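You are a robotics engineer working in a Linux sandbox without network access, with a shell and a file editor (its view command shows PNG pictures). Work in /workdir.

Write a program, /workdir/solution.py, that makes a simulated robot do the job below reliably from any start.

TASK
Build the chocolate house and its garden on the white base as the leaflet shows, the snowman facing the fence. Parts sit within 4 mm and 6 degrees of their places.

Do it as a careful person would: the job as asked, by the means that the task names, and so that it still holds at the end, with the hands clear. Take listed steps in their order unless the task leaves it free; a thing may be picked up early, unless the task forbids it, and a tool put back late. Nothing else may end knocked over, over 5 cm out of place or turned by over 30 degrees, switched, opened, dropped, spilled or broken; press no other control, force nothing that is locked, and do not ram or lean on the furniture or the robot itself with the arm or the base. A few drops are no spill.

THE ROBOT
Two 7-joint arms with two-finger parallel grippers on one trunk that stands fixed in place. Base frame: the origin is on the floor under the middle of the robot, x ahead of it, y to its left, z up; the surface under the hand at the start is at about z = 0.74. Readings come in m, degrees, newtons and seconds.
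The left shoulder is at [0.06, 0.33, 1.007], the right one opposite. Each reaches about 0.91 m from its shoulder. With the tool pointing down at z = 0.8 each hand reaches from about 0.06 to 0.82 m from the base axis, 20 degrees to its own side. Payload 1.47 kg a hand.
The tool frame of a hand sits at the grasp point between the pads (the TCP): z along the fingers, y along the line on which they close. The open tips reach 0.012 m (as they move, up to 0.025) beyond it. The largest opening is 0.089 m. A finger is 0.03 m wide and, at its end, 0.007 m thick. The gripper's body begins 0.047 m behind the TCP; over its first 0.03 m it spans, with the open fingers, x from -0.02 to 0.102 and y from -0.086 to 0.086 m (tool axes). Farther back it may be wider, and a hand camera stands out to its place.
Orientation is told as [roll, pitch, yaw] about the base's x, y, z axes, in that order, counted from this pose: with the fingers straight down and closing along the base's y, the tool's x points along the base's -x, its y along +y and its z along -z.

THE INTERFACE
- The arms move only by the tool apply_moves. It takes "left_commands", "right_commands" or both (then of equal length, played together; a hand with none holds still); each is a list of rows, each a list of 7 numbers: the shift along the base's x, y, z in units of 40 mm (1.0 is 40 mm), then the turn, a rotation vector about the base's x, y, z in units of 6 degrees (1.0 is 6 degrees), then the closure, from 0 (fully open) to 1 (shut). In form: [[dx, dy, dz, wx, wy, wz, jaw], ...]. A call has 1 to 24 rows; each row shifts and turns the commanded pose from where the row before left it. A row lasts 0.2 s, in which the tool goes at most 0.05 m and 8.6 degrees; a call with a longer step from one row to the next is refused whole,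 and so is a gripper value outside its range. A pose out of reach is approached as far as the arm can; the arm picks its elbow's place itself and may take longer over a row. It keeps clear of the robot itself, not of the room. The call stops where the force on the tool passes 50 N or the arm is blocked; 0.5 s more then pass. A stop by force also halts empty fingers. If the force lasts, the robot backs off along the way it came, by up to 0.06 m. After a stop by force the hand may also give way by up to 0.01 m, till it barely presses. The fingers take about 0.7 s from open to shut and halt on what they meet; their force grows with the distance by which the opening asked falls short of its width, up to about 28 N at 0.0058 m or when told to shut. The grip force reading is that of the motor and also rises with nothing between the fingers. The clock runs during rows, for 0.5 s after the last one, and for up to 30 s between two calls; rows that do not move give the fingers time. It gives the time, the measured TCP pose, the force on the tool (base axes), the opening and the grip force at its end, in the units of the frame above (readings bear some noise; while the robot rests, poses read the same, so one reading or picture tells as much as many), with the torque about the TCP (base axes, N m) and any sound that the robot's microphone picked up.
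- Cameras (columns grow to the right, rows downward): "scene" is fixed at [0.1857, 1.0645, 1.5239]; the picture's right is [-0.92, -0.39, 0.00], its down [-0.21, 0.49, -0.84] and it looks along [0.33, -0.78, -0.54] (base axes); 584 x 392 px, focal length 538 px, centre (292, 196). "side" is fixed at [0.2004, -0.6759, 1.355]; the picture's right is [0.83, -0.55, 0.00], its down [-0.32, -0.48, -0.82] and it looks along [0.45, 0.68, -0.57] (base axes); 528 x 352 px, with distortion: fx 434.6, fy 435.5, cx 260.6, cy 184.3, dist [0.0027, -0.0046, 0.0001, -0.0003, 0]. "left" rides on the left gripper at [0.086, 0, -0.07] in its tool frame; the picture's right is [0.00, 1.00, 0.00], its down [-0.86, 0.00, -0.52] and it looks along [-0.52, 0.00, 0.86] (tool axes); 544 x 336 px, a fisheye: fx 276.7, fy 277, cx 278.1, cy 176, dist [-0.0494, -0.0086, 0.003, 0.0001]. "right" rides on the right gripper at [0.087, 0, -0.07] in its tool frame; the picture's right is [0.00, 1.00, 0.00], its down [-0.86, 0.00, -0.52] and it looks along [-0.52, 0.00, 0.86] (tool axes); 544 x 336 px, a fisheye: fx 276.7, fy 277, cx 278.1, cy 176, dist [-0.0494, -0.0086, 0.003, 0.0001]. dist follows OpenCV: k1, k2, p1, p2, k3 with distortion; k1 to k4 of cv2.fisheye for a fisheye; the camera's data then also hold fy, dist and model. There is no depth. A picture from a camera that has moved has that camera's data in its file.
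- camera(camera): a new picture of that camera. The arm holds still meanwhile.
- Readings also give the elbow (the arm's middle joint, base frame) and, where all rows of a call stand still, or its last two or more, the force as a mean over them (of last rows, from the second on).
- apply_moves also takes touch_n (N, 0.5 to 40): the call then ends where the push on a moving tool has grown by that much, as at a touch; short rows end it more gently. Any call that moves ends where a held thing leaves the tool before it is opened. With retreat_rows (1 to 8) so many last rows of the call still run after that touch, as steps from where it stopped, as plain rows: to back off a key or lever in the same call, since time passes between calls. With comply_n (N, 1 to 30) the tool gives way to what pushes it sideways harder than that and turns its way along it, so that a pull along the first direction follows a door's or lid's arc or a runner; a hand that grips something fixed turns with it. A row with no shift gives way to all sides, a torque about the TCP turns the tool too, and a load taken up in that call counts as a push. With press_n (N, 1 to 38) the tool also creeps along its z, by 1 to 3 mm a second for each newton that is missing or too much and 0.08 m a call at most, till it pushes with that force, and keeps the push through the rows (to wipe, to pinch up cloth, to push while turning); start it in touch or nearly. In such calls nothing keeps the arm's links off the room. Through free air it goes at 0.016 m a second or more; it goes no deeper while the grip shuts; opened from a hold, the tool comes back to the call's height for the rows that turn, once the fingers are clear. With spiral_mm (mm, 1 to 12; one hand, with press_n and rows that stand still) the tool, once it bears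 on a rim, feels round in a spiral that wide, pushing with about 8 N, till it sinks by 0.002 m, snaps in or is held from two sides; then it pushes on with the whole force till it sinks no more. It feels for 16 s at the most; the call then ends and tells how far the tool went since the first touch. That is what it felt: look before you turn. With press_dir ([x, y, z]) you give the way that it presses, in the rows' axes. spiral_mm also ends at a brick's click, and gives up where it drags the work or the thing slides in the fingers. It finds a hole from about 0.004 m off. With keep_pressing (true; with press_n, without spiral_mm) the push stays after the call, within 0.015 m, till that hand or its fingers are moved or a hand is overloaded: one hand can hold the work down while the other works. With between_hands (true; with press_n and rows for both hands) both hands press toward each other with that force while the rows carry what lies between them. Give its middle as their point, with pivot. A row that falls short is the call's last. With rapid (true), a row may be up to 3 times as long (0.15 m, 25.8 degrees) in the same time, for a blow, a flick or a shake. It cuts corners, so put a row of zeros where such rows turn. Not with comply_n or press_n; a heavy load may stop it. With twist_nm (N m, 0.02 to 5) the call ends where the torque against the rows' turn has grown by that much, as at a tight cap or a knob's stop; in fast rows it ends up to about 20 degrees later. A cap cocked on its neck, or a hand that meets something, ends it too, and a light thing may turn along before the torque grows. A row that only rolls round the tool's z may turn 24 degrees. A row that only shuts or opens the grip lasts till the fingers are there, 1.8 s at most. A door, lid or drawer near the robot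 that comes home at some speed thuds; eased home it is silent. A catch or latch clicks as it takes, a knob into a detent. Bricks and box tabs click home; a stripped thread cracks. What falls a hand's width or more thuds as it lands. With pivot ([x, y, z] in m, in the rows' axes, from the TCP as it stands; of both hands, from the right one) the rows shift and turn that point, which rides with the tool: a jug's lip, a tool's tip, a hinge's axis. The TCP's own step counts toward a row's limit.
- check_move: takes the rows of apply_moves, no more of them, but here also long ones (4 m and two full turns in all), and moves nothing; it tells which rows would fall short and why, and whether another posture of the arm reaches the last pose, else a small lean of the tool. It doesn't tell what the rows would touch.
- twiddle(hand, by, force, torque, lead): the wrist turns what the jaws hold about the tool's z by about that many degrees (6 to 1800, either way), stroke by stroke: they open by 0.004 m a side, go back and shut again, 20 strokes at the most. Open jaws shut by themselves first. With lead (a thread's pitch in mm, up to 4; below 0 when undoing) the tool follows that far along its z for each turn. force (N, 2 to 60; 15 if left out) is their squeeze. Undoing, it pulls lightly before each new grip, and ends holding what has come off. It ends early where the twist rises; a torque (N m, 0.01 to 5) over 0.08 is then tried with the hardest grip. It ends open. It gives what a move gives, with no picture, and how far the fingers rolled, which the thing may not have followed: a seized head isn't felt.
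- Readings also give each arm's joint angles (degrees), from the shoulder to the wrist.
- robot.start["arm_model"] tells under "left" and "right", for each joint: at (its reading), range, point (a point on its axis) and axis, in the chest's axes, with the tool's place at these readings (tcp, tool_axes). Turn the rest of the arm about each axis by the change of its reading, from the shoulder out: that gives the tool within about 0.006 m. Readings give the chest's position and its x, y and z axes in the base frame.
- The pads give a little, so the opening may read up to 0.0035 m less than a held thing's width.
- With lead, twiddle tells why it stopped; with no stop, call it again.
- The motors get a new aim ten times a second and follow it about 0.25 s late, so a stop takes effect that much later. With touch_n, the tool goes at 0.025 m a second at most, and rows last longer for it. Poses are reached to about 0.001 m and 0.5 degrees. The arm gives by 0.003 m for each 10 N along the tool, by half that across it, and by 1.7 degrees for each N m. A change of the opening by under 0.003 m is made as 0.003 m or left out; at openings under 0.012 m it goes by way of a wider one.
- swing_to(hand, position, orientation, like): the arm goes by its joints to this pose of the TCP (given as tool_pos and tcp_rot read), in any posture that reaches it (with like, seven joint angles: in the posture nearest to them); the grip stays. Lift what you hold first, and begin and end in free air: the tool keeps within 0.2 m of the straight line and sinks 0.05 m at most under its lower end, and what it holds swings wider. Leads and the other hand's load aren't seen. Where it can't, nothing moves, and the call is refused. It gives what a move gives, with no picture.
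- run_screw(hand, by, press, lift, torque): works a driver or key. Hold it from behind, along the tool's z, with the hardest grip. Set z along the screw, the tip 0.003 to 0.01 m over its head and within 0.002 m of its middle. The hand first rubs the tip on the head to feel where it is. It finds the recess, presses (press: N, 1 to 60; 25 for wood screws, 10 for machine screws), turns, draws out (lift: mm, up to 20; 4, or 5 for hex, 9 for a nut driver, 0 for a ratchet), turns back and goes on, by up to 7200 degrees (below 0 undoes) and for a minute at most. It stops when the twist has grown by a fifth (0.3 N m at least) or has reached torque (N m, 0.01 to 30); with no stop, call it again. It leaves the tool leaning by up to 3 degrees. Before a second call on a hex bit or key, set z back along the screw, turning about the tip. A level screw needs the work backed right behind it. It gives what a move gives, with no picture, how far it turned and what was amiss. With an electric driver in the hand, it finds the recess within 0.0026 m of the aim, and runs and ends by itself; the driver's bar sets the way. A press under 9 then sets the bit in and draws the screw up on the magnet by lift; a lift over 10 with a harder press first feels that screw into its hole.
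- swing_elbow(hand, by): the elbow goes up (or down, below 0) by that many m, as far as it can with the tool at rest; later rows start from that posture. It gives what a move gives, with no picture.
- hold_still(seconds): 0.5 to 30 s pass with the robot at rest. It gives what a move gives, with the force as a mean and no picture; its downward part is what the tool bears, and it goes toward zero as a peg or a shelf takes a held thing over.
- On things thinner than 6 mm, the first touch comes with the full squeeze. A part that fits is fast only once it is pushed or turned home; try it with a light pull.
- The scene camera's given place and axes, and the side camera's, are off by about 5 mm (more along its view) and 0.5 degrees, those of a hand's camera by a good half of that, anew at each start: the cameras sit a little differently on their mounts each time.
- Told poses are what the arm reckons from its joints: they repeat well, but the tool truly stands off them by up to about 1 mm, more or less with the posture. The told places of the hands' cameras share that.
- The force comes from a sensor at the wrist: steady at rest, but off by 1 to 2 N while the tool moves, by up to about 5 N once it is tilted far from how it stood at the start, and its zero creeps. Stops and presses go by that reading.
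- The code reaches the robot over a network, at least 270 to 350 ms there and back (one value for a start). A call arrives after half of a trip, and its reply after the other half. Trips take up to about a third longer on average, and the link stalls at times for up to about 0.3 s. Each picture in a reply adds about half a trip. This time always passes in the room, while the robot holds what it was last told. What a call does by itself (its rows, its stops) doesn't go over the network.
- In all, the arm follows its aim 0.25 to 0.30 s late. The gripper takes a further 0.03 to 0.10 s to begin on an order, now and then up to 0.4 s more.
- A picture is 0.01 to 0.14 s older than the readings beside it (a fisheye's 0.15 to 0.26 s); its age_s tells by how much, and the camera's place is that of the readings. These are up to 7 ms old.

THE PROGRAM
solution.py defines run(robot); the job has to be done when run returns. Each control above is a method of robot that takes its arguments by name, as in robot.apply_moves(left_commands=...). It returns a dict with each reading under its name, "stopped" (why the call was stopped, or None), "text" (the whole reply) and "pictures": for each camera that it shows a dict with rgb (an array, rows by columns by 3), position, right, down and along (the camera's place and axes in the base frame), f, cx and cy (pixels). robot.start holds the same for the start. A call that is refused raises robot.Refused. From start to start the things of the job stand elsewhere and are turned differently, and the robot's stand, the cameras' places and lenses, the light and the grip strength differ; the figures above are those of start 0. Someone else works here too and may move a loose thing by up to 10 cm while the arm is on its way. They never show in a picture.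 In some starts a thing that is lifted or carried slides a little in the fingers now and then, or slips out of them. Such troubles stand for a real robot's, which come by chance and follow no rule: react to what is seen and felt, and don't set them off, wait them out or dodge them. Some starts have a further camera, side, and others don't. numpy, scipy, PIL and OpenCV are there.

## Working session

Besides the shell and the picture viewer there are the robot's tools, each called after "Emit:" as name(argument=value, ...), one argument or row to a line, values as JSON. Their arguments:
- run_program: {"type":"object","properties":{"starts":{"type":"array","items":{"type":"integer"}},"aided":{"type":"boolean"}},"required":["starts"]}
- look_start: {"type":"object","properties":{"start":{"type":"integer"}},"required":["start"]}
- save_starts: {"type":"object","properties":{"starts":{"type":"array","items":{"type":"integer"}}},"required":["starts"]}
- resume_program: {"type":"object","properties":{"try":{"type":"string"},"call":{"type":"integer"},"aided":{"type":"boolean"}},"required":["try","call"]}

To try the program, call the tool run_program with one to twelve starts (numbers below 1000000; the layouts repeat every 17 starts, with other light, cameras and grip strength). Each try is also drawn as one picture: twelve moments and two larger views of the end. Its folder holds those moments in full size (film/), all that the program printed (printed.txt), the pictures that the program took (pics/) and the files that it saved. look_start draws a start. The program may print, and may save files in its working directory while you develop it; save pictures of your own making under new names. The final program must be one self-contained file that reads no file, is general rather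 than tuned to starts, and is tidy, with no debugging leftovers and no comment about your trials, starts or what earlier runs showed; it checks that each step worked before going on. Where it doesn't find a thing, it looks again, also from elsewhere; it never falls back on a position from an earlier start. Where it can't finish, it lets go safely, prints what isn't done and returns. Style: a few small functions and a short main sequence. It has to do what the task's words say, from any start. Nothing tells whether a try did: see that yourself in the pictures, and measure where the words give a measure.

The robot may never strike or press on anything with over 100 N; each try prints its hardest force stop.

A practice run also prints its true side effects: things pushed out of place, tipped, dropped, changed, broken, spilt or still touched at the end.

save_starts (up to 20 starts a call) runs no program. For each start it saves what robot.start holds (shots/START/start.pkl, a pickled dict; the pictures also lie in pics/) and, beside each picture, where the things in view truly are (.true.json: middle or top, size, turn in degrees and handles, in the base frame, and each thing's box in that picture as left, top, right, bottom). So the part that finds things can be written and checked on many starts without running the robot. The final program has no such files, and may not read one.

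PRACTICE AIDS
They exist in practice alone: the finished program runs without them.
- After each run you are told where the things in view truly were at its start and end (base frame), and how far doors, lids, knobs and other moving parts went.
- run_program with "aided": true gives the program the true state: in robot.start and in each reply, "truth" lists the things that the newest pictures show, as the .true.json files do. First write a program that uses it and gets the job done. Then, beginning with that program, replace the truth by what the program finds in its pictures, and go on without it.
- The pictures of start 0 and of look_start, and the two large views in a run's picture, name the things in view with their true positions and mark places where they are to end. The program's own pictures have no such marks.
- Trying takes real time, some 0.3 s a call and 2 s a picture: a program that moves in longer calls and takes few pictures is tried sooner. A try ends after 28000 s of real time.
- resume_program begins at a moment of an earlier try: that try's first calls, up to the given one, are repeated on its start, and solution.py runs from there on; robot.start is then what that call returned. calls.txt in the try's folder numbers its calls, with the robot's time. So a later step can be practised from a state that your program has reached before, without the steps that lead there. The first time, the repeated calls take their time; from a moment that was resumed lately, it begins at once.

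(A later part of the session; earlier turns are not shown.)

```bash
cd /workdir; cat src/a_geometry.py src/b_kit.py; cat dev/drop.py dev/x_garden.py dev/hook.py dev/limit.py
```

```text
"""Build the chocolate house and its garden, in the order of the leaflet.

Lengths are in mm, angles in degrees and poses are 4 x 4 matrices in the robot's base frame.
"""
import collections
import contextlib
import functools
import itertools

import cv2
import numpy as np
from numpy.linalg import inv, norm
from scipy import ndimage
from scipy.optimize import least_squares
from scipy.sparse.csgraph import dijkstra
from scipy.spatial import ConvexHull
from scipy.spatial.transform import Rotation


class Trouble(Exception):
    """A step did not work."""


class Lost(Trouble):
    """A thing is not where it was thought to be."""

    def __init__(self, thing):
        super().__init__(f"the {thing.name} is not where it was")
        self.thing = thing


# ---------------------------------------------------------------- poses

def shift(x=0.0, y=0.0, z=0.0):
    pose = np.eye(4)
    pose[:3, 3] = x, y, z
    return pose


def posed(shifts, turns):
    """The poses given by arrays of shifts and of rotation vectors."""
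    poses = np.tile(np.eye(4), (*np.shape(turns)[:-1], 1, 1))
    poses[..., :3, 3] = shifts
    poses[..., :3, :3] = Rotation.from_rotvec(np.reshape(turns, (-1, 3)), True).as_matrix().reshape(*np.shape(turns), 3)
    return poses


def twist(step):
    return posed(step[:3], step[3:6])


def untwist(pose):
    return np.r_[pose[:3, 3], Rotation.from_matrix(pose[:3, :3]).as_rotvec(degrees=True)]


def turn(axis, angle):
    return twist(angle * np.eye(6)[3 + "xyz".index(axis)])


def carry(pose, points):
    return points @ pose[:3, :3].T + pose[:3, 3]


def unit(vectors):
    return vectors / (norm(vectors, axis=-1, keepdims=True) + 1e-12)


def bearing(vector):
    return np.degrees(np.arctan2(vector[1], vector[0]))


def sine(angle):
    return np.sin(np.radians(angle))


def gap(start, goal):
    """Shift and turn from one pose to another, in the base's axes."""
    return np.r_[goal[:3, 3] - start[:3, 3], untwist(goal @ inv(start))[3:]]


def stepped(pose, step):
    """The pose shifted, and turned about its own origin, in the base's axes."""
    return shift(*pose[:3, 3]) @ twist(step) @ shift(*-pose[:3, 3]) @ pose


DOWN = turn("y", 180)


# ---------------------------------------------------------------- shapes

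class Solid:
    """A convex solid: its bounding planes and points along its edges."""

    def __init__(self, corners, colour=None, spacing=2.5):
        self.corners, self.colour = np.array(corners, float), colour
        hull = ConvexHull(self.corners)
        self.planes = np.unique(hull.equations.round(5), axis=0)
        self.middle = self.corners.mean(0)
        self.radius = norm(self.corners - self.middle, axis=1).max()
        edges = []
        for face, others in enumerate(hull.neighbors):
            for corner, other in enumerate(others):
                first, second = hull.equations[[face, other], :3]
                if face < other and first @ second < 0.9999:
                    a, b = self.corners[np.delete(hull.simplices[face], corner)]
                    edges += [[p, unit(b - a), first, second, first + second] for p in dots(a, b, spacing)]
        self.edges = np.array(edges)

    def entry(self, origin, rays):
        """How far along each unit ray the solid begins; infinite for a miss."""
        found, toward = np.full(len(rays), np.inf), self.middle - origin
        near = (rays @ toward) ** 2 > toward @ toward - self.radius ** 2
        if not near.any():
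            return found
        slope = rays[near] @ self.planes[:, :3].T + 1e-12
        length = -(self.planes @ np.r_[origin, 1]) / slope
        enter = np.where(slope < 0, length, -np.inf).max(1)
        leave = np.where(slope > 0, length, np.inf).min(1)
        found[near] = np.where((enter < leave) & (enter > 0), enter, np.inf)
        return found

    def depths(self, points):
        """How far each point lies outside; below zero within."""
        return (points @ self.planes[:, :3].T + self.planes[:, 3]).max(1)

    def distance(self, points, limit=30.0):
        return self.depths(points[norm(points - self.middle, axis=1) < self.radius + limit]).min(initial=limit)


class Shape:
    """Convex solids joined rigidly.

    Marks are edges drawn on a face; they stand in for the outline. A round shape names the axis it is round about."""

    def __init__(self, solids, marks=None, axis=None):
        self.solids, self.marks, self.axis = solids, marks, axis
        self.telling = np.array([name != axis for name in "xyz"])
        self.edges = np.concatenate([solid.edges for solid in solids])
        self.points = self.edges[:, 0]
        self.corners = np.concatenate([np.zeros((1, 3))] + [solid.corners for solid in solids])
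        self.middle = np.array([0, 0, self.corners[:, 2].min() + self.corners[:, 2].max()]) / 2
        self.reach = norm(self.corners, axis=1).max()

    def spin(self, rotation):
        """A rotation, made about the shape's middle."""
        return shift(*self.middle) @ rotation @ shift(*-self.middle)


class Thing:
    """A shape at a pose. It moves along with its carrier, if it has one."""

    def __init__(self, name, shape, pose=np.eye(4), carrier=None):
        self.name, self.shape, self.local, self.carrier = name, shape, pose, carrier
        self.upright = True

    @property
    def pose(self):
        return self.local if self.carrier is None else self.carrier.pose @ self.local

    @pose.setter
    def pose(self, pose):
        self.local = pose if self.carrier is None else inv(self.carrier.pose) @ pose

    @property
    def state(self):
        return self.carrier, self.local, self.upright

    @state.setter
    def state(self, state):
        self.carrier, self.local, self.upright = state

    @property
    def middle(self):
        return carry(self.pose, self.shape.middle)

    def put_on(self, carrier):
        pose = self.pose
        self.carrier = carrier
        self.pose = pose

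    @property
    def level(self):
        """Whether it stands upright or lies flat."""
        return self.upright or abs(self.pose[2, :3]).max() > 0.99999

    def spans(self, doubt):
        """How far it may be off along and about its own axes."""
        up = np.array([0, 0, 1]) if self.upright else abs(self.pose[2, :3]).round()
        moving, turning = (1 - up, up / 2) if self.level else np.ones((2, 3))
        return doubt * np.r_[moving, turning * self.shape.telling]

    def at(self, pose):
        return Thing(self.name, self.shape, pose)

    def entry(self, origin, rays):
        local = inv(self.pose)
        origin, rays = carry(local, origin), rays @ local[:3, :3].T
        return np.min([solid.entry(origin, rays) for solid in self.shape.solids], axis=0)

    def distance(self, other):
        """The clearance to another thing, up to 30 mm; below zero where they overlap."""
        found = []
        for a, b in ((self, other), (other, self)):
            points = carry(inv(a.pose) @ b.pose, b.shape.points)
            found += [solid.distance(points) for solid in a.shape.solids]
        return min(found)

    def sinks_into(self, other):
        """Whether it reaches well into another thing, other than by one of its openings."""
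        points = np.concatenate([solid.edges[:, 0] for solid in self.shape.solids if solid.colour])
        points, marks = carry(inv(other.pose) @ self.pose, points), other.shape.marks
        sunk = points[np.min([solid.depths(points) for solid in other.shape.solids], axis=0) < -3]
        if marks is None:
            return len(sunk) > 0
        nearest = marks[norm(sunk[:, None] - marks[:, 0], axis=2).argmin(1)]
        return (((sunk - nearest[:, 0]) * nearest[:, 4])[:, :2].sum(1) < -3).any()


def dots(a, b, spacing):
    count = max(1, round(norm(b - a) / spacing))
    return a + (np.arange(count)[:, None] + 0.5) / count * (b - a)


def box(xs, ys, zs, colour=None, spacing=2.5):
    return Solid(list(itertools.product(xs, ys, zs)), colour, spacing)


def plate(outline, colour, thickness=7.0, x=0.0):
    """A convex outline in x and z, given thickness along y."""
    return Solid([(x + u, y, v) for u, v in outline for y in (-thickness / 2, thickness / 2)], colour)


def mirrored(half):
    return half + [(-u, v) for u, v in half if u]


def turned(profile, colour, sides=20):
    """A convex profile of (radius, z) swept round the z axis."""
    angles = np.arange(sides) * 2 * np.pi / sides
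    return Solid([(r * np.cos(a), r * np.sin(a), z) for r, z in profile for a in angles], colour)


def ball(radius, height, colour, top=80):
    angles = np.radians(np.linspace(-80, top, 11))
    return turned([(radius * np.cos(a), height + radius * np.sin(a)) for a in angles], colour)


def rim(corners, z, spacing=3.0):
    """Edge marks round a level polygon; the dark side is to the left of its course."""
    corners = np.array([(x, y, z) for x, y in corners], float)
    up, marks = np.array([0.0, 0.0, 1.0]), []
    for a, b in zip(corners, np.roll(corners, -1, axis=0)):
        marks += [[p, unit(b - a), up, -up, np.cross(up, unit(b - a))] for p in dots(a, b, spacing)]
    return np.array(marks)


def oblong(x, y, half_x, half_y):
    return [(x - half_x, y - half_y), (x + half_x, y - half_y), (x + half_x, y + half_y), (x - half_x, y + half_y)]


def circle(x, y, radius, sides=16):
    return [(x + radius * np.cos(a), y + radius * np.sin(a)) for a in np.arange(sides) * 2 * np.pi / sides]


# ---------------------------------------------------------------- the kit
# A part's origin is the middle of its foot. The base's origin is the middle of its top, with the fence toward -y.

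BOARD, SOCKET = 16.0, 10.0
SLOPE = np.degrees(np.arctan(0.75))


def openings(slots, holes=()):
    """Marks round the slots (middle and half sizes) and the holes (middle and radius) of a board."""
    return np.concatenate([rim(oblong(*slot), 0) for slot in slots] + [rim(circle(*hole), 0) for hole in holes])


def scallop(x, y):
    """Marks along both sides of an arc of icing on a roof."""
    return np.concatenate([rim([(x + (6.7 + side) * sine(90 + angle), y - np.sign(side) * (9.7 + side) * sine(angle))
                                for angle in range(-60, 61, 24)], 11, 5)[:5] for side in (1.2, -1.2)])


SLAB = box((-130, 130), (-90, 90), (-BOARD, 0), "white", 5)
BASE = Shape([SLAB], np.r_[SLAB.edges[SLAB.edges[:, 0, 2] > -0.1], openings(
    [(0, -24.5, 50.35, 3.85), (0, 68.5, 50.35, 3.85), (-46.5, 22, 3.85, 40.85), (46.5, 22, 3.85, 40.85),
     (0, -34.5, 14.35, 3.85), (-101, 45, 9.35, 3.85), (101, 45, 9.35, 3.85), (-80, -74, 35.35, 3.85),
     (80, -74, 35.35, 3.85)], [(97, -25, 6.45), (-26, -74, 5.45), (26, -74, 5.45)])])
RACK = Shape([box((-68, 68), (-102, 102), (-BOARD, 0), spacing=8)], openings(
    [(0, 84, 50.35, 3.85), (0, 42, 50.35, 3.85), (0, 0, 40.85, 3.85), (0, -42, 40.85, 3.85), (0, -84, 14.35, 3.85)]))
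TRAY = Shape([box((-95, 95), (-108, 96), (-BOARD, 0), spacing=8)], openings(
    [(-47, 77, 9.35, 3.85), (47, 77, 9.35, 3.85), (-47, 33, 35.35, 3.85), (47, 33, 35.35, 3.85)],
    [(-72, -19, 5.45), (-26, -19, 5.45), (22, -19, 6.45), (72, -19, 4.3)]))
GABLE = Shape([plate(mirrored([(50, 0), (50, 62.5), (0, 100)]), "brown")]
              + [plate([(side * u, v) for u, v in outline], "brown") for side in (-1, 1) for outline in
                 ([(50, 50), (58.5, 50), (57, 57.3), (50, 62.5)], [(58.5, 50), (65.4, 60), (61.2, 62.9), (57, 57.3)])])
WALL = Shape([plate(mirrored([(40.5, 0), (40.5, 61)]), "brown")])
DOOR = Shape([plate(mirrored([(14, 0)] + circle(0, 42, 14)[:4] + [(0, 56)]), "red")])
ROOF = Shape([box((-34, 34), (-61, 61), (3.7, 10.7), "dark"), plate([(20, 10.7), (0, 31), (-20, 10.7)], "brown", 24)])
ICING = Shape(ROOF.solids, np.concatenate([scallop(x, side * y) for x in (-26.7, -8.6, 9.5, 25.6)
                                           for y in (29.4, 49.1) for side in (-1, 1)]))
WAFER = Shape([Solid([(x, y, z) for x in (-60, 60) for y, z in circle(0, 6.5, 6.5, 20)], "striped")], axis="x")
TREE = Shape([plate(mirrored(half), "green") for half in
              ([(9, 0), (9, 18)], [(25, 18), (12, 42)], [(19, 42), (8, 63)], [(13.5, 63), (0, 88)])])
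BALL = np.array([0.0, 0.0, 23.0])
BODY = Shape([ball(17.7, BALL[2], "cream", 66), turned([(6, 0), (6, 7)], "cream")], axis="z")
HOLLOW = Shape([ball(17.7, 0, None, 66)], rim(circle(0, 0, 4.2), 15.0, 1.5))
HEAD = Shape([ball(12, 18.3, "hatted"), turned([(3.5, 0), (3.5, 8)], None), turned([(12.5, 28), (12.5, 30)], "dark"),
              turned([(8, 30), (8, 41)], "dark"),
              Solid([(x, 11, z) for x, z in circle(0, 18.3, 2, 8)] + [(0, 20, 18.3)], None, 1)], axis="z")
STICK = Shape([turned([(5, 0), (5, 60)], "candy")], axis="z")
FENCE = Shape([plate(mirrored([(7, 0), (7, 33), (0, 40)]), "orange", x=x) for x in range(-28, 29, 14)])
TENT = Shape([Solid([(x, y, z) for x, z in ((0, 0), (158, 276), (190, 0)) for y in (-210, 210)], "printed", 8)])
TABLE = Shape([box((-2000, 2000), (-2000, 2000), (-1000, 0), spacing=4000)])
BOARDS = BASE, RACK, TRAY


@functools.lru_cache(None)
def hand_shape(opening):
    """The gripper with its camera and wrist, in the tool's frame."""
    half = opening / 2
    tip = fingertip(opening)
    finger = [(half, tip), (half + 7, tip), (half + 32, tip - 59), (half + 26, tip - 68), (half, tip - 45)]
    knuckle = [(half + 32, tip - 59), (60 + 0.31 * opening, -42 - 0.28 * opening), (62, -85), (20, -80)]
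    solids = [Solid([(x, side * y, z) for x in (-width, width) for y, z in outline], spacing=4)
              for side in (-1, 1) for outline, width in ((finger, 15.5), (knuckle, 9))]
    body = [(x, y, z) for xs, half_y, z in (((-22, 30), 42, -47), ((-34, 38), 52, -62), ((-45, 45), 52, -270))
            for x in xs for y in (-half_y, half_y)]
    camera = [(x, y, z) for x, z in ((74, -78), (90, -58), (112, -80), (45, -140), (35, -125)) for y in (-15, 15)]
    return Shape(solids + [Solid(body, spacing=6), Solid(camera, spacing=5),
                           box((-64, -34), (-20, 20), (-125, -78), spacing=5)])


def fingertip(opening):
    """How far the tips reach beyond the TCP; the fingers ride on a parallelogram."""
    return np.sqrt(55 ** 2 - (opening / 2 - 9) ** 2) - 29.9


# ======== forced drops
_RNG=[None]; _PEND=[None]
_place0=place
def place(scene,move):
    if _PEND[0] is None: return _place0(scene,move)
    phase,_PEND[0]=_PEND[0],None; arm=move.arm; u=_RNG[0].uniform(); scene.use(arm)
    over=tool_for(move,(0,0,HOVER)); top=arm.aloft(over)
    if phase=='lift': arm.line(shift(0,0,u*100-40)@arm.pose)
    elif phase=='swing':
        way=arm.chain.forward(np.linspace(*arm.chain.solve([arm.aloft(arm.pose),top])[0],11))[0]; arm.travel(arm.aloft(way[int(u*10.99)]))
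    else: arm.travel(shift(0,0,20+u*(top[2,3]-over[2,3]-20))@over)
    dbg('DROP',move.part.name,phase,move.part.middle); NOTES.append('\n  DROP-'+move.part.name[-4:]+'-'+phase)
    arm.grip(move.hold.opening); arm.robot.hold_still(seconds=1.0)
    raise Lost(arm.release())
def _seed(R): _RNG[0]=np.random.default_rng(int(abs(R.start['left_tool_pos'][0]*1e4+R.start['right_tool_pos'][1]*1e7))+SEED)
def _try(sc,kind,phase,budget=520):
    _PEND[0]=phase; _END[0]=_CLOCK[0]+budget
    try: build(sc,kind); NOTES.append('OK'); return True
    except Trouble as e:
        NOTES.append('FAIL'); dbg('FAIL',e); _END[0]=1e9; withdraw(sc); return False
_END=[1e9]; _plan0=plan
def plan(*a):
    if _CLOCK[0]>_END[0]: raise Trouble('    out of time')
    return _plan0(*a)
SEED=5
_build0=build; _N=[0]; _WHICH=[None]
def build(sc,kind):
    if _WHICH[0] is None: _WHICH[0]=set(_RNG[0].choice(range(5,16),3,replace=False).tolist())
    n=16-len(unbuilt(sc))
    if n in _WHICH[0]:
        _WHICH[0].discard(n); _PEND[0]=_RNG[0].choice(['swing','swing','lift','descent'])
    return _build0(sc,kind)
def experiment(R):
    _seed(R); _END[0]=3000; _run(R)


# ======== dev hook
import pickle as _pk, time as _time, traceback as _tb
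np.set_printoptions(precision=2, suppress=True, linewidth=200)
NOTES=[]; LOG=[]; STATES={}; _views=[]; _t0=_time.time(); _CLOCK=[0]; _ROB=[None]
_SH={id(v):k for k,v in list(globals().items()) if isinstance(v,Shape)}
_KN={id(v):k for k,v in list(globals().items()) if isinstance(v,Kind)}
def _th(t): return (t.name,_SH.get(id(t.shape)),None if t.pose is None else t.pose.copy())
_logf=open('log.txt','w')
def dbg(*a): print('%.0f'%_CLOCK[0],*a,file=_logf,flush=True)
class _Rob:
    def __init__(s,r): s._r=r; s.start=r.start; s.Refused=r.Refused; s.last=r.start; s.n=0; s.npic=0
    def __getattr__(s,n):
        f=getattr(s._r,n)
        def g(**k):
            try: r=f(**k)
            except s.Refused as e: dbg('   refused',n,str(e)[:200]); raise
            s.n+=1
            if n=='camera': s.pic=r; s.npic+=1
            elif 'time_s' in r:
                s.last=r; _CLOCK[0]=r['time_s']
                ex=[l for l in r['text'].split('\n') if l and not l.startswith(('left_','right_','chest','time_s','left joints','right joints','truth','stops so far'))]
                if ex: dbg('   call',s.n,n,{a:b for a,b in k.items() if 'commands' not in a and a!='press_dir'},' | '.join(ex).replace('the force on the tool changed by as much as was asked; the commanded pose now lies on the row\'s line, as far along as the tool got','TOUCH')[:300])
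            return r
        return g
_look=Arm.look
def _look2(self,*a,**k):
    v=_look(self,*a,**k); r=self.robot.pic; p=r['pictures'][self.side]
    v.idx=len(_views); v.truth=r.get('truth'); v.call=self.robot.n
    _views.append(dict(png=cv2.imencode('.png',p['rgb'])[1],pic={k:x for k,x in p.items() if k!='rgb'},camera=v.camera.copy(),tool=v.hand.pose.copy(),width=self.width,side=self.side,truth=v.truth,call=v.call,t=_CLOCK[0]))
    return v
Arm.look=_look2
_fit=fit
def fit(thing,views,others,spans,traced=None,**k):
    things=traced or [thing]; p0=thing.pose; before=[_th(t) for t in things]; sh=_fit(thing,views,others,spans,traced,**k)
    LOG.append(dict(before=before,after=[_th(t) for t in things],views=[v.idx for v in views],others=[_th(t) for t in others if t not in things],spans=spans,frame=p0,share=sh))
    dbg('   fit#%d'%(len(LOG)-1),thing.name,len(things),'v',[v.idx for v in views],'share %.2f'%sh,untwist(inv(p0)@thing.pose))
    return sh
_TN={'gable':'gable wall','side wall':'side wall','door':'door slab','tree':'fir tree','fence':'fence panel','roof':'roof slab','candy stick':'candy stick',"snowman's body":'snowman body','wafer':'wafer roll','base':'snow base'}
def _tr(part,truth):
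    ts=[t for t in truth or [] if t['name']==_TN.get(part.name)]
    if not ts: return None
    t=min(ts,key=lambda t:norm(np.array(t['centre'])*1e3-part.middle))
    return '%s tilt %s/%.0f dyaw %.1f'%(((np.array(t['centre'])*1e3-part.middle)@part.pose[:3,:3]).round(1),t['tilt'],np.degrees(np.arccos(part.pose[2,2].clip(-1,1))),(t['yaw']-bearing(part.pose[:3,0])+90)%180-90)
def _wrap(owner,name,after,before=None):
    f=owner[name] if isinstance(owner,dict) else getattr(owner,name)
    def g(*a,**k):
        t0=_time.process_time()
        if before: before(*a)
        try: r=f(*a,**k)
        except Trouble as e:
            if not getattr(e,'told',0): e.told=1; dbg('TROUBLE in',name,e); NOTES.append('<%d %s: %s>'%(_CLOCK[0],name,str(e).replace('is not where it was','lost')[4:]))
            raise
        if after: after(r,_time.process_time()-t0,*a)
        return r
    if isinstance(owner,dict): owner[name]=g
    else: setattr(owner,name,g)
def _state(sc):
    return dict(origins=[(None if not getattr(t,'origin',None) else (sc.things.index(t.origin[0]) if t.origin[0] else None,)+tuple(t.origin[1:])) for t in sc.things],table=sc.table,mounts=[(a.mount,a.told_mount,a.opening) for a in sc.arms],
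      things=[(t.name,_KN[id(t.kind)] if isinstance(t,Part) else None,_SH[id(t.shape)],t.local if t.carrier in sc.things else t.pose,sc.things.index(t.carrier) if t.carrier in sc.things else None,t.upright,
               next((i for i,s in enumerate(t.kind.seats) if s is t.seat),None) if isinstance(t,Part) else None) for t in sc.things])
def _restore(sc,st):
    G=globals(); sc.table=st['table']; sc.things=[]
    for a,(m,t,o) in zip(sc.arms,st['mounts']): a.mount,a.told_mount,a.opening=m,t,o
    for n,k,sh,loc,c,up,seat in st['things']:
        t=Part(G[k],loc) if k else Thing(n,G[sh],loc); t.upright=up; sc.things.append(t)
        if seat is not None: t.seat=t.kind.seats[seat]
    for t,row in zip(sc.things,st['things']): t.carrier=None if row[4] is None else sc.things[row[4]]
    sc.base=sc.things[0]
def _save(sc,label): STATES[_ROB[0].n]=(label,_state(sc))
_G=globals(); _tries=[0]
_wrap(_G,'build',lambda r,dt,sc,k:dbg('DONE',k.name),lambda sc,k:(_save(sc,k.name),dbg('BUILD',k.name,'after call',_ROB[0].n)))
_wrap(_G,'plan',lambda m,dt,sc,p,s:dbg('plan NONE') if m.arm is None else dbg('plan',p.name,m.arm.side,'cost %.2f hold %d'%(m.cost,p.holds.index(m.hold)),'final' if m.final else 'rest '+('slot' if m.carrier else 'table' if m.seat[2,2]>.99 else 'lying'),'held' if m.arm.part else '','%.1fs'%dt))
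_wrap(_G,'approach',lambda r,dt,sc,m:dbg('approach',r,'truth',_tr(m.part,_views[-1]['truth'])))
_wrap(_G,'pick',None)
_wrap(_G,'drag',None,lambda sc,p:(dbg('DRAG',p.name),NOTES.append('drag')))
_wrap(_G,'way_out',lambda r,dt,*a:dbg('  way',r,dt))
_wrap(Arm,'grips',lambda r,dt,a,w:dbg('  grips',r,'%.1f mm %.1f N'%(a.width,_ROB[0].last[a.side+'_grip_force'])))
_wrap(_G,'check_hold',lambda r,dt,sc,a,v:dbg('  truth-held',_tr(a.part,v.truth),'w %.1f sq %.1f'%(a.width,_ROB[0].last[a.side+'_grip_force'])))
_wrap(_G,'aim',lambda r,dt,sc,m,p:dbg('aimed',offset(m)))
def _low(r,dt,sc,m,f): _tries[0]+=1; dbg('lowered',r,offset(m),np.array(_ROB[0].last[m.arm.side+'_wrist_force']))
_wrap(_G,'lower',_low)
def _set(r,dt,sc,m): NOTES.append('%s%s%s%d'%('' if m.final else '*' if m.carrier else '^' if m.seat[2,2]>.99 else '_',m.part.name[-4:],m.arm.side[0].upper(),_tries[0])); dbg('set',offset(m))
_wrap(_G,'set_in',_set,lambda *a:_tries.__setitem__(0,0))
_wrap(_G,'place',lambda r,dt,sc,m:dbg('placed',offset(m),'truth',_tr(m.part,_views[-1]['truth'])))
_wrap(_G,'feel_height',lambda r,dt,*a:dbg('felt %.2f'%r))
_wrap(_G,'calibrate',lambda r,dt,a,b:dbg('calibrated',a.side,untwist(inv(a.told_mount)@a.mount),untwist(b.pose)))
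_wrap(Scene,'find',lambda r,dt,sc,t,v,*a:dbg('found',t.name,untwist(t.pose),'upright' if t.upright else 'FALLEN','%.1fs'%dt,'truth',_tr(t,sum([x['truth'] or [] for x in _views[-3:]],[]))),lambda sc,t,v,*a:(dbg('find',t.name,'views',[x.idx for x in v]),LOG.append(dict(find=sc.things.index(t),state=_state(sc),views=[x.idx for x in v],share=0,after=[],before=[],others=[]))))
_wrap(Scene,'look_round',None,lambda sc,p:(dbg('look round',p),NOTES.append('o')))
_wrap(_G,'inspect',None,lambda sc:dbg('INSPECT'))
_run=run
def run(robot):
    R=_ROB[0]=_Rob(robot)
    try: (globals().get('experiment') or _run)(R)
    except Exception: print(_tb.format_exc()[-600:])
    print(' '.join(NOTES)); print('calls',R.n,'pics',R.npic,'sim %.0f real %.0f cpu %.0f'%(_CLOCK[0],_time.time()-_t0,_time.process_time()))
    _pk.dump(dict(views=_views,fits=LOG,states=STATES),open('rec.pkl','wb'))
def _ln(r,dt,a,*goals):
    g=gap(a.pose,goals[-1])
    if (r or norm(g)>2) and _INPICK[0]: dbg('   line short',g,np.array(_ROB[0].last[a.side+'_wrist_force']),np.array(_ROB[0].last[a.side+'_torque']))
_INPICK=[0]; _wrap(Arm,'line',_ln); _wrap(_G,'pick',lambda *a:_INPICK.__setitem__(0,0),lambda *a:_INPICK.__setitem__(0,1))


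_p=plan
def plan(*a):
    if _CLOCK[0]>2600: raise Trouble('out of time')
    return _p(*a)
```

```bash
cd /workdir; cat src/c_vision.py; cat dev/tools.py
```

```text
# ---------------------------------------------------------------- seeing

WORKSPACE = np.float32(np.moveaxis(np.mgrid[280:940:6, -560:561:6, 3:112:6], 0, -1))

# Brightness, redness and blueness on a log scale against the table's wood, with their spread.
TONES = {"wood": ((0, 0, 0), (0.35, 0.05, 0.06)), "board": ((-0.15, 0.1, -0.1), (0.35, 0.05, 0.06)),
         "white": ((0.5, -0.14, 0.2), (0.35, 0.04, 0.05)), "cream": ((0.3, -0.09, 0.08), (0.3, 0.035, 0.05)),
         "brown": ((-0.7, 0.25, -0.08), (0.3, 0.08, 0.09)), "dark": ((-1.1, 0.12, 0.1), (0.33, 0.09, 0.08)),
         "red": ((-0.4, 0.65, 0.2), (0.4, 0.2, 0.12)), "green": ((-0.6, -0.5, -0.32), (0.4, 0.17, 0.14)),
         "orange": ((-0.35, 0.28, -0.42), (0.35, 0.12, 0.11)), "candy": ((0.05, 0.15, 0.2), (0.35, 0.14, 0.08))}
AKIN = {"brown": "dark", "dark": "brown", "candy": "red", "hatted": "dark"}


def sample(image, pixels):
    pixels = pixels.astype(np.float32)
    return cv2.remap(image, pixels[..., 0], pixels[..., 1], cv2.INTER_CUBIC, borderMode=cv2.BORDER_REPLICATE)


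def halved(image):
    """Every other pixel of every other row, in one line."""
    return image[:-1:2, :-1:2].reshape(-1, *image.shape[2:])


def stripes(brightness, colour):
    """The bands of a picture along which dark spots of a colour take turns with light ones."""
    dark, light = ((3 * cv2.morphologyEx(brightness, peaks, np.ones((size, size))) - 0.4).clip(0, 1)
                   for peaks, size in ((cv2.MORPH_BLACKHAT, 7), (cv2.MORPH_TOPHAT, 13)))
    return np.minimum(*[4 * cv2.morphologyEx(cv2.GaussianBlur(spots, (0, 0), 1.2), cv2.MORPH_CLOSE, np.ones((11, 11)))
                        for spots in (dark * colour, light)]).clip(0, 1)


def told_camera(picture):
    pose = shift(*1000 * np.array(picture["position"]))
    pose[:3, :3] = Rotation.from_matrix(np.array([picture[k] for k in ("right", "down", "along")]).T).as_matrix()
    return pose


class View:
    """A picture from a hand's fisheye camera, with that hand in the way."""

    def __init__(self, picture, camera, hand):
        self.rgb = np.asarray(picture["rgb"], np.float32)
        self.focal = np.array([picture["f"], picture.get("fy", picture["f"])])
        self.centre = np.array([picture["cx"], picture["cy"]])
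        self.lens = np.r_[np.array(picture["dist"])[3::-1], 1.0]
        self.camera, self.hand = camera, hand
        lit = (cv2.blur(self.rgb.max(2), (3, 3)) > 9).astype(np.uint8)
        self.field = cv2.erode(cv2.fillConvexPoly(0 * lit, cv2.convexHull(cv2.findNonZero(lit)), 1),
                               np.ones((9, 9), np.uint8), borderValue=0)
        self.clear = self.without(self.field, [Thing("fingers", Shape(hand.shape.solids[:4]), hand.pose)])

    def pixels(self, points):
        local = (points - self.camera[:3, 3]) @ self.camera[:3, :3]
        angle = np.minimum(np.arctan2(norm(local[..., :2], axis=-1), local[..., 2]), 1.5)
        return unit(local[..., :2]) * (angle * np.polyval(self.lens, angle ** 2))[..., None] * self.focal + self.centre

    def rays(self):
        """The direction in which each pixel of the halved picture looks."""
        spread = (halved(np.indices(self.field.T.shape).T) - self.centre) / self.focal
        angles = np.linspace(0, 1.5, 200)
        angle = np.interp(norm(spread, axis=1), angles * np.polyval(self.lens, angles ** 2), angles)
        return np.c_[unit(spread) * np.sin(angle)[:, None], np.cos(angle)] @ self.camera[:3, :3].T

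    def without(self, mask, things):
        """A mask of the picture with some things cut out."""
        mask = mask.copy()
        for thing in things:
            for solid in thing.shape.solids:
                cv2.fillConvexPoly(mask, cv2.convexHull(np.int32(self.pixels(carry(thing.pose, solid.edges[:, 0])))), 0)
        return mask

    @staticmethod
    def shows(pixels, mask):
        column, row = np.clip(pixels.round().astype(int), 0, np.array(mask.shape[::-1]) - 1).T
        return mask[row, column].T > 0

    def colours(self, points, others):
        """The colour at each of an array of points; nan where the point is hidden."""
        pixels, sight = self.pixels(points.reshape(-1, 3)), points.reshape(-1, 3) - self.camera[:3, 3]
        seen, rays, far = self.shows(pixels, self.clear), unit(sight), norm(sight, axis=1)
        for other in others:
            seen &= other.entry(self.camera[:3, 3], rays) > far - 1
        colours = sample(self.rgb, pixels.reshape(len(points), -1, 2)).clip(0).reshape(-1, 3)
        return np.where(seen[:, None], colours, np.nan).reshape(points.shape)

    def tones(self, table):
        """How much each pixel of the halved picture looks like each colour, next to the table's wood."""
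        level = np.log(cv2.GaussianBlur(self.rgb, (0, 0), 0.8) + 8)
        tone = np.dstack([level.mean(2), level[..., 0] - level[..., 1], level[..., 2] - level[..., 1]])
        wood = self.pixels(WORKSPACE[:, :, 0] + (0, 0, table))
        tone = (tone - np.median(sample(tone, wood)[self.shows(wood, self.clear)], axis=0))[:-1:2, :-1:2]
        near = {name: np.exp(-0.5 * (((tone - mean) / spread) ** 2).sum(2)) for name, (mean, spread) in TONES.items()}
        total = sum(near.values()) + 0.003
        like = {name: np.float32(value / total) for name, value in near.items()}
        striped = stripes(np.float32(tone[..., 0]), like["brown"]) * (like["board"] + like["brown"] + like["orange"])
        return {**like, "hatted": like["cream"], "striped": striped, "printed": 1 - like["wood"] - like["board"]}

    def outline(self, thing, others):
        """The points of a thing's outline that the picture should show, with the direction out of the thing."""
        eye = self.camera[:3, 3]
        edges = thing.shape.edges if thing.shape.marks is None else thing.shape.marks
        points = carry(thing.pose, edges[:, 0])
        tangent, first, second, outward = np.moveaxis(edges[:, 1:] @ thing.pose[:3, :3].T, 1, 0)
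        sight = points - eye
        normal = unit(np.cross(tangent, sight))
        normal *= np.sign((normal * outward).sum(1))[:, None]
        keep = ((first * sight).sum(1) * (second * sight).sum(1) < 0) & self.shows(self.pixels(points), self.field)
        keep &= norm(np.cross(tangent, unit(sight)), axis=1) > 0.25
        points, normal, sight = points[keep], normal[keep], sight[keep]
        depth = norm(sight, axis=1)
        inner, outer = (unit(unit(sight) + side * 1.5 / self.focal[0] * normal) for side in (-1, 1))
        seen = np.ones(len(points), bool)
        if thing.shape.marks is None:
            seen = np.isinf(thing.entry(eye, outer))
        for other in [self.hand] + others:
            if other is not thing:
                seen &= (other.entry(eye, inner) > depth - 1) & (other.entry(eye, outer) > depth - 1)
        return points[seen], normal[seen]


class Trace:
    """The strength of edges found across the outline of a thing in one view."""
    STEP = 0.25

    def __init__(self, view, thing, others, reach):
        self.view = view
        self.points, normal = view.outline(thing, others)
        self.start = view.pixels(self.points)
        along = unit(view.pixels(self.points + 0.1 * unit(np.cross(normal, self.points - view.camera[:3, 3])))
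                     - self.start)
        self.across = along[:, ::-1] * (1, -1)
        self.across *= np.sign(((view.pixels(self.points + 0.1 * normal) - self.start) * self.across).sum(1))[:, None]
        self.offsets = np.arange(-reach - 2, reach + 2.01, self.STEP)
        self.strength = np.zeros((len(self.points), len(self.offsets)))
        if len(self.points):
            line = self.start[:, None] + self.offsets[:, None] * self.across[:, None]
            profile = sum(sample(view.rgb, line + k * along[:, None]) for k in (-1, 0, 1)) / 3
            slope = ndimage.gaussian_filter1d(profile, 2.5, axis=1, order=1) / self.STEP
            strength = norm(slope, axis=2) if thing.shape.marks is None else np.maximum(-slope.sum(2) / 1.73, 0)
            self.strength = strength / (norm(profile, axis=2).mean(1, keepdims=True) + 60)

    def moved(self, change):
        """How many pixels each point goes across its edge when the things are moved."""
        return ((self.view.pixels(carry(change, self.points)) - self.start) * self.across).sum(1)

    def nearest(self, expected):
        """The offset of the clear edge closest to the expected one; nan where there is none."""
        before, here, after = self.strength[:, :-2], self.strength[:, 1:-1], self.strength[:, 2:]
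        peak = (here > before) & (here >= after) & (here > 0.018)
        peak &= here > 0.45 * ndimage.maximum_filter1d(here, 13, axis=1)
        place = self.offsets[1:-1] + self.STEP * 0.5 * (before - after) / np.minimum(before - 2 * here + after, -1e-9)
        miss = np.where(peak, abs(place - expected[:, None]), np.inf)
        return np.where(peak.any(1), place[np.arange(len(place)), miss.argmin(1)], np.nan)


def best_trial(traces, slopes, spans):
    """The step that lays the outline on the most edges, sought on ever finer grids."""
    count = int(min(15, 7000 ** (1 / len(spans)))) | 1
    grid = np.array(list(itertools.product(np.linspace(-1, 1, count), repeat=len(spans))))
    rows = np.arange(0, len(slopes), 1 + len(slopes) // 400)
    strength, slopes = np.concatenate([trace.strength for trace in traces])[rows], slopes[rows]
    best = np.zeros(len(spans))
    for zoom in (1.0, 0.3):
        blur = max(1.0, zoom * np.median(norm(slopes * spans, axis=1)) / count / Trace.STEP)
        score = ndimage.gaussian_filter1d(strength / (strength + 0.04), blur, axis=1)
        score -= score.mean(1, keepdims=True)
        trials = best + zoom * spans * grid
        met = sum(np.interp(trials @ slope, traces[0].offsets, row, 0, 0) for slope, row in zip(slopes, score))
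        best = trials[met.argmax()]
    return best


def fit(thing, views, others, spans, traced=None):
    """Move a thing so that its outline, or that of what it carries, lies on the pictures' edges.

    spans holds how far it may be off along and about its own axes. Returns the share of the outline that is met."""
    spans = np.array(spans, float)
    free = np.flatnonzero(spans)
    total, share = np.zeros(len(free)), 0.0

    def change(step):
        return thing.pose @ twist(step @ np.eye(6)[free]) @ inv(thing.pose)

    for stage in range(3):
        traces = [Trace(view, part, others, 3 if stage else 16) for view in views for part in traced or [thing]]
        slopes = np.array([np.concatenate([trace.moved(change(0.01 * axis)) for trace in traces]) / 0.01
                           for axis in np.eye(len(free))]).T
        if len(slopes) < 12:
            return 0.0
        step = np.r_[np.zeros(len(free)) if stage else best_trial(traces, slopes, spans[free]), 0.0]
        slopes = np.c_[slopes, np.ones(len(slopes))]
        ends = np.cumsum([len(trace.points) for trace in traces])[:-1]
        prior = np.diag(np.r_[1 / spans[free] ** 2, 10.0])
        for scale in (1.5, 1.0, 0.7, 0.5, 0.5):
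            expected = slopes @ step
            found = np.concatenate([t.nearest(e) for t, e in zip(traces, np.split(expected, ends))])
            miss = np.nan_to_num(found - expected, nan=99.0)
            weighted = slopes.T / (1 + (miss / scale) ** 2) ** 2
            step += np.linalg.solve(weighted @ slopes + prior, weighted @ miss - prior @ (step + np.r_[total, 0]))
        thing.pose, total, share = change(step[:-1]) @ thing.pose, total + step[:-1], np.mean(abs(miss) < 0.8)
    return share


class Evidence:
    """Where a view shows some colours, as far as the known things don't account for them."""

    def __init__(self, view, colours, known, table):
        self.view, self.rows, self.columns = view, *(side // 2 for side in view.field.shape)
        rays, tones, maps = view.rays(), view.tones(table), []
        depths = np.float32([thing.entry(view.camera[:3, 3], rays) for thing in known])
        self.depth, printed = depths.min(0) + 2, np.array([thing.shape is TENT for thing in known])[depths.argmin(0)]
        for colour in colours:
            akin = AKIN.get(colour, colour)
            alike = [Thing(thing.name, Shape([solid]), thing.pose) for thing in known for solid in thing.shape.solids
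                     if solid.colour in (colour, akin)]
            fresh = halved(cv2.erode(view.without(np.ones_like(view.clear), alike), np.ones((3, 3)))) * ~printed
            like = tones[colour] + 0.7 * tones[akin] * (akin != colour)
            like = cv2.morphologyEx(like, cv2.MORPH_CLOSE, np.ones((3, 3))).ravel()
            maps.append(np.float32([like * fresh, 1 - like * (1 - fresh)]) * halved(view.clear))
        self.maps, angles = np.concatenate(maps, axis=1), np.linspace(0.01, 1.2, 50)
        radii = angles * np.polyval(view.lens, angles ** 2)
        self.scale = np.float32(np.polyfit(np.cos(angles), radii / np.sin(angles), 3))

    def shown(self, points, colours, poses):
        """For points at each of a stack of poses: how much they show their colours, and how much they count."""
        local = np.float32(inv(self.view.camera) @ poses)[:, :3]
        x, y, z = np.moveaxis(local[..., :3] @ points.T + local[..., 3:], 1, 0)
        far = np.sqrt(x * x + y * y + z * z)
        scale = np.polyval(self.scale, (z / far).clip(0)) / far
        (fx, fy), (cx, cy) = np.float32([self.view.focal, self.view.centre + 1]) / 2
        pixel = (np.int32((y * scale * fy + cy).clip(0, self.rows - 1)) * self.columns
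                 + np.int32((x * scale * fx + cx).clip(0, self.columns - 1)))
        weight = (far < self.depth[pixel]) * (300 / far.clip(200)) ** 2
        return self.maps[:, pixel + len(self.depth) * colours] * weight


class Search:
    """A search for a thing, or for what it carries, by its colours."""

    def __init__(self, thing, traced, views, known, table):
        self.shape, self.table, self.random = thing.shape, table, np.random.default_rng(0)
        self.colours = sorted({solid.colour for part in traced for solid in part.shape.solids} - {None})
        self.evidence = [Evidence(view, self.colours, known, table) for view in views]
        skin, fringe = zip(*(self.probes(part, inv(thing.pose) @ part.pose, -np.inf if part is thing else SOCKET)
                             for part in traced))
        self.skin, self.fringe = self.evenly(sum(skin, []), 300), self.evenly(sum(fringe, []), 150)
        self.middle = self.skin[0].mean(0)
        self.floors = [other for other in known if other.shape in (*BOARDS, TABLE)]

    def probes(self, part, pose, lowest):
        """Points on a part's skin and just beyond its edges, each with two normals and the number of its colour."""
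        solids, skin, fringe = part.shape.solids, [], []
        cloud = self.random.uniform(part.shape.corners.min(0), part.shape.corners.max(0), (12000, 3))
        for solid in filter(lambda solid: solid.colour, solids):
            points = cloud[abs(solid.depths(cloud) + 1) < 0.7]
            normals = solid.planes[(points @ solid.planes[:, :3].T + solid.planes[:, 3]).argmax(1), :3]
            edge, _, *faces, outward = solid.edges.swapaxes(0, 1)
            beyond = edge + 5 * unit(outward)
            for group, at, first, second in ((skin, points, normals, normals), (fringe, beyond, *faces)):
                free = np.min([other.depths(at + first + second) for other in solids], axis=0) > 0
                rows = np.c_[carry(pose, at), first @ pose[:3, :3].T, second @ pose[:3, :3].T]
                group.extend((*row, self.colours.index(solid.colour)) for row in rows[free & (at[:, 2] > lowest)])
        return skin, fringe

    def evenly(self, probes, count):
        """Some of the probes, in such an order that the first few are evenly spread too."""
        probes = np.float32(self.random.permutation(probes)[:4000])
        marks, chosen, apart = probes[:, :3] + 3 * probes[:, 3:6], [0], np.inf
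        while len(chosen) < count:
            apart = np.minimum(apart, norm(marks - marks[chosen[-1]], axis=1))
            chosen.append(apart.argmax())
        return *np.split(probes[chosen, :9], 3, axis=1), np.int32(probes[chosen, 9])

    def scores(self, poses, thinning=1):
        """For a stack of poses, how well the thing's image covers the colours, and what share of it shows them."""
        (points, normals, _, colours), (beyond, first, second, tints) = (
            [column[:len(column) // thinning] for column in probes] for probes in (self.skin, self.fringe))
        total = hits = size = 0
        for evidence in self.evidence:
            toward = np.float32(unit((inv(poses) @ evidence.view.camera[:, 3])[:, :3] - self.middle))
            hit, count = (evidence.shown(points, colours, poses) * (4 * toward @ normals.T).clip(0)).mean(2)
            rim = (toward @ first.T) * (toward @ second.T) < 0.08
            spilt, seen = (evidence.shown(beyond, tints, poses) * rim).mean(2)
            total += hit - 0.5 * (count - hit) - 0.8 * count * spilt / (seen + 0.01)
            hits, size = hits + hit, size + count
        for floor in self.floors:
            local = np.float32(inv(floor.pose) @ poses)[:, :3]
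            low, high = np.float32([floor.shape.corners.min(0) + 1, floor.shape.corners.max(0) - 1])[..., None]
            places = local[..., :3] @ points[points[:, 2] > min(SOCKET, 0.6 * self.middle[2])][:40].T + local[..., 3:]
            total -= size * ((low < places) & (places < high)).all(1).mean(1)
        return total, hits / (size + 0.1)

    def seeds(self, tilts, levels, count):
        """Poses that have a point of the skin where its colour shows, each with one of these tilts and levels."""
        cells, random = WORKSPACE.reshape(-1, 3) + np.float32((0, 0, self.table)), self.random
        chosen = random.integers(len(self.skin[0]), size=count)
        points, colours, anchors = self.skin[0][chosen], self.skin[3][chosen], np.zeros((count, 3))
        for colour in set(colours):
            hit, weight = sum(evidence.shown(cells, colour, np.eye(4)[None])[:, 0] for evidence in self.evidence)
            chance = np.float64(hit / (weight + 0.5)) ** 4 + 1e-12
            anchors[colours == colour] = random.choice(cells, sum(colours == colour), p=chance / chance.sum())
        poses = posed(0, np.outer(random.uniform(0, 360, count), (0, 0, 1))) @ random.choice(tilts, count)
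        poses[:, :3, 3] = anchors - (poses[:, :3, :3] @ points[..., None])[..., 0]
        poses[:, 2, 3] = self.table + random.choice(levels, count) - (poses[:, 2, :3] @ self.shape.corners.T).min(1)
        return poses

    def middles(self, poses):
        return poses[..., :3, :] @ np.r_[self.middle, 1]

    def climb(self, poses, free):
        """Improve the best of some poses by ever finer trials, along and about the base's free axes."""
        def tried(steps, thinning):
            trials = posed(self.middles(poses)[:, None] + steps[..., :3], steps[..., 3:]) @ (
                posed(-self.middles(poses), 0 * steps[:, 0, 3:]) @ poses)[:, None]
            return trials, self.scores(trials.reshape(-1, 4, 4), thinning)[0].reshape(len(poses), -1)

        scores = np.concatenate([self.scores(some, 4)[0] for some in np.array_split(poses, len(poses) // 600 + 1)])
        reach = np.repeat((0.7, 90 / norm(self.skin[0] - self.middle, axis=1).max()), 3) * free
        for spread, count in zip((9, 7, 5, 4, 3, 2, 2, 1.2, 1), np.geomspace(len(poses) / 250, 6, 9).round()):
            poses, thinning = poses[spread_out(self.middles(poses), scores, count, count // 3)], 1 + (spread > 3)
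            steps = spread * reach * self.random.normal(size=(len(poses), 50, 6)) * (np.arange(50) > 0)[:, None]
            best = np.take_along_axis(steps, np.argsort(-tried(steps, thinning)[1])[:, :8, None], 1)
            trials, scores = tried(best.cumsum(1) / np.arange(1, 9)[:, None], thinning)
            poses, scores = trials[np.arange(len(poses)), scores.argmax(1)], scores.max(1)
        return poses[scores > 0.4 * scores.max()]


def spread_out(places, scores, count, crowd):
    """The numbers of the places that score best, with no more than a crowd of them close together."""
    chosen = []
    for index in np.argsort(-scores):
        if len(chosen) < count and (norm(places[chosen] - places[index], axis=1) < 30).sum() < crowd:
            chosen.append(index)
    return chosen


def find_leaflet(views, known, table):
    """The leaflet faces the robot, and covers an oblong in which no picture shows the table's wood."""
    cells = WORKSPACE[:, :, 0].reshape(-1, 3) + np.float32((0, 0, table))
    hit, weight = np.concatenate([Evidence(view, ["printed"], known, table).shown(cells, 0, np.eye(4)[None])
                                  for view in views], axis=1)
    covered = np.float32(((hit + 0.01) / (weight + 0.01)).min(0) * weight.any(0)).reshape(WORKSPACE.shape[:2])
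    foot = np.outer([-2] * 4 + [1] * 16, np.ones(70))
    match = cv2.filter2D(covered, -1, foot, anchor=(35, 4), borderType=cv2.BORDER_REPLICATE)
    leaflet = Thing("leaflet", TENT, shift(*cells[match.argmax(), :2] - 3, table))
    fit(leaflet, views, known, (8, 4, 0, 0, 0, 3))
    return leaflet


def face_icing(thing, views, others, icing, flip, across):
    """Flip a model, or leave it, so that its lines of icing lie on the white in the pictures."""
    def brightness(pose):
        colours = np.concatenate([view.colours(carry(pose, icing), others) for view in views]).mean(1)
        return np.nansum(colours) / (np.isfinite(colours).sum() + 1)

    kept, flipped = (max(brightness(pose @ slip) for slip in across) for pose in (thing.pose, thing.pose @ flip))
    if flipped > 1.04 * kept:
        thing.pose = thing.pose @ flip
    return True


def face_roof(roof, views, others):
    """The scallops on a roof bulge toward its eave."""
    scallops = ICING.marks[:, 0] - 1.2 * ICING.marks[:, 4]
    return face_icing(roof, views, others, scallops, turn("z", 180), [shift(x) for x in np.arange(-3, 3.1, 0.5)])


def face_wall(wall, views, others):
    """The windows of a side wall lie above its middle."""
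    bars = np.array([(x, y, z) for x in np.r_[-27:-8, 9:28] for y in (-4, 4) for z in (22, 33, 44)])
    slips = [shift(0, 0, z) for z in (-0.7, 0, 0.7)]
    return wall.upright or face_icing(wall, views, others, bars, WALL.spin(turn("y", 180)), slips)


def face_stick(stick, views, others):
    """Either end of a stick may be its foot."""
    if stick.pose[2, 2] < -0.3:
        stick.pose = stick.pose @ STICK.spin(turn("x", 180))
    return True


def face_body(body, views, others):
    """Roll a fallen body's model, so that its hole lies on the dark spot in the pictures, or else is out of sight."""
    if body.upright:
        return True
    centre = carry(body.pose, BALL)
    tilts = np.array([turn("x", tilt) for tilt in range(21, 181, 3)])
    turns = np.concatenate([turn("z", yaw) @ tilts for yaw in range(0, 360, 4)])
    rings = np.array([[(x, y, z) for x, y in circle(0, 0, radius, 8)] for radius, z in ((2, 15.2), (7, 15.6))])
    points = centre + np.einsum("nij,rpj->nrpi", turns[:, :3, :3], rings)
    score = 0.02 * turns[:, :3, 2] @ body.pose[:3, 2]
    for view in views:
        level = np.log(view.colours(points, [other for other in others if other is not body]) + 8).mean(3)
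        facing = turns[:, :3, 2] @ unit(view.camera[:3, 3] - centre)
        darkness = level[:, 1].min(1) - level[:, 0].mean(1)
        score += np.nan_to_num(darkness.clip(-0.05) - 0.05) * (3 * facing - 0.7).clip(0, 1)
    if turns[score.argmax(), :3, 2] @ body.pose[:3, 2] < sine(84):
        body.pose = shift(*centre) @ turns[score.argmax()] @ shift(*-BALL)
    return True


def face_wafer(wafer, views, others):
    """Slide a wafer's model along to where the first view shows its six stripes, and then to where its ends are."""
    along = np.arange(-180, 181)
    toward = unit((carry(inv(wafer.pose), views[0].camera[:3, 3]) - WAFER.middle) * (0, 1, 1))
    line = carry(wafer.pose, np.outer(along, (1, 0, 0)) + WAFER.middle + 6.5 * toward)
    level = np.log(views[0].colours(line, [])[:, 1] + 8)
    dark = np.nan_to_num(np.minimum(np.roll(level, 9), np.roll(level, -9)) - level).clip(0, 0.3) / 0.3
    striped = np.mean([np.roll(ndimage.gaussian_filter1d(dark, 2), x) for x in range(-49, 47, 19)], axis=0)
    if striped.max() > max(0.5, striped[abs(along) < 12].max() + 0.08):
        wafer.pose = wafer.pose @ shift(along[striped.argmax()])
        fit(wafer, views, others, (8, 0, 0, 0, 0, 0))
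    return striped.max() > 0.4


def face_head(head, views, others):
    """Turn the head's model so that its nose lies on the orange in the pictures, or else points away unseen."""
    if not head.upright:
        return False
    yaws = np.arange(360)
    strip = np.array([(x, y, 18.3) for x in (0, -4, 4) for y in np.arange(13, 18.1)])
    points = np.array([carry(head.pose @ turn("z", yaw), strip) for yaw in yaws])
    hiding = [Thing("skull", Shape(HEAD.solids[:-1]), head.pose)] + [other for other in others if other is not head]
    score = 0.0
    for view in views:
        level = np.log(view.colours(points, hiding) + 8).reshape(len(yaws), 3, -1, 3)
        orange = level[..., 0] - level[..., 2]
        score += np.nan_to_num(orange[:, 0] - np.fmax(orange[:, 1], orange[:, 2])).mean(1)
    score = ndimage.gaussian_filter1d(score, 2, mode="wrap")
    seen = score.max() > 0.2
    behind = bearing(carry(inv(head.pose), np.mean([view.camera[:3, 3] for view in views], axis=0))) + 90
    head.pose = head.pose @ turn("z", yaws[score.argmax()] if seen else behind)
    return seen
import sys; sys.path.insert(0,'/workdir/dev')
from core import *
import pickle, glob, json, time
np.set_printoptions(precision=2, suppress=True, linewidth=170)
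def load(run,n): return pickle.load(open(glob.glob(f'/workdir/runs/{run}*/{n}.pkl')[0],'rb'))
MOUNT0=shift(86.4,0,-70.1)@turn('y',-31.1)@turn('z',90)
CORR0={'left':twist([0.67,1.7,1.47,-.05,.04,-.01]),'right':twist([2.8,4.4,-5.1,-.16,-.28,-.22])}
def toolof(r,side):
    T=shift(*1000*np.array(r[side+'_tool_pos'])); T[:3,:3]=Rotation.from_euler('xyz',r[side+'_tcp_rot'],degrees=True).as_matrix(); return T@DOWN
def oldview(run,n):
    d=load(run,n); cam=told_camera(d['pic']); tool=cam@inv(MOUNT0)
    if run=='003': side='left' if n[0] in 'bk' else 'right'; d['reply'][side+'_gripper_width']=.089
    else: side=min(('left','right'),key=lambda s:norm(toolof(d['reply'],s)[:3,3]-tool[:3,3]))
    v=View(d['pic'],cam@CORR0[side],Thing('hand',hand_shape(round(d['reply'][side+'_gripper_width']*1000)),tool)); v.d=d; v.side=side
    return v
def draw(v,things,others=(),scale=3,crop=None,pad=12,label=''):
    im=cv2.resize(np.clip(v.rgb[:,:,::-1],0,255).astype(np.uint8),None,fx=scale,fy=scale,interpolation=cv2.INTER_CUBIC); al=[]
    for t in things:
        p,n=v.outline(t,list(others)); uv=(v.pixels(p)+.5)*scale-.5; al.append(uv)
        for u in uv: cv2.circle(im,(int(round(u[0])),int(round(u[1]))),1,(255,255,0),-1)
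    if crop:
        al=np.concatenate(al)
        c=(al.min(0)+al.max(0))/2 if len(al) else np.array([272,168])*scale
        im=cv2.getRectSubPix(im,crop,(float(round(c[0])),float(round(c[1]))))
    im=np.ascontiguousarray(im[::-1,::-1]); cv2.putText(im,label,(3,16),0,.55,(0,255,255),2)
    return im
def mont(ims,cols,out='m1'):
    ims=list(ims)
    while len(ims)%cols: ims.append(ims[0]*0)
    cv2.imwrite(f'/workdir/v/{out}.png',np.vstack([np.hstack(ims[i:i+cols]) for i in range(0,len(ims),cols)]))
import core
class Rec:
    def __init__(s,run):
        s.dir=sorted(glob.glob(f'/workdir/runs/{run}*'),key=len)[0]; d=pickle.load(open(s.dir+'/rec.pkl','rb')); s.V,s.F=d['views'],d['fits']; s.d=d
    def view(s,i):
        r=s.V[i]; v=View(dict(r['pic'],rgb=cv2.imdecode(r['png'],1)),r['camera'],Thing('hand',hand_shape(round(r['width'])),r['tool'])); v.r=r; return v
    def things(s,l): return [Thing(n,getattr(core,k),p) for n,k,p in l if k and p is not None]
    def fit(s,i,when='after'):
        f=s.F[i]; return s.things(f[when]),[s.view(k) for k in f['views']],s.things(f['others']),f['spans'],f['frame']
    def draw(s,i,scale=2,crop=None,when='after',k=-1):
        t,v,o,_,_=s.fit(i,when); return draw(v[k],t,o+t,scale,crop,label=f'#{i} {s.F[i]["share"]:.2f}')
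import resource
def rss(): return resource.getrusage(resource.RUSAGE_SELF).ru_maxrss//1024
class _R0:
    def __init__(s,k=0): s.start=pickle.load(open(f'/workdir/shots/{k}/start.pkl','rb'))
def scene_of(st,k=0):
    sc=Scene(_R0(k)); G=vars(core); sc.table=st['table']; sc.things=[]
    for a,(m,t,o) in zip(sc.arms,st['mounts']): a.mount,a.told_mount,a.opening=m,t,o
    for n,k,sh,loc,c,up,seat in st['things']:
        t=Part(G[k],loc) if k else Thing(n,G[sh],loc); t.upright=up; sc.things.append(t)
        if seat is not None: t.seat=t.kind.seats[seat]
    for t,row in zip(sc.things,st['things']): t.carrier=None if row[4] is None else sc.things[row[4]]
    for t,o in zip(sc.things,st.get('origins',[])):
        if o: t.origin=(None if o[0] is None else sc.things[o[0]],)+o[1:]
    sc.base=sc.things[0]; return sc
```

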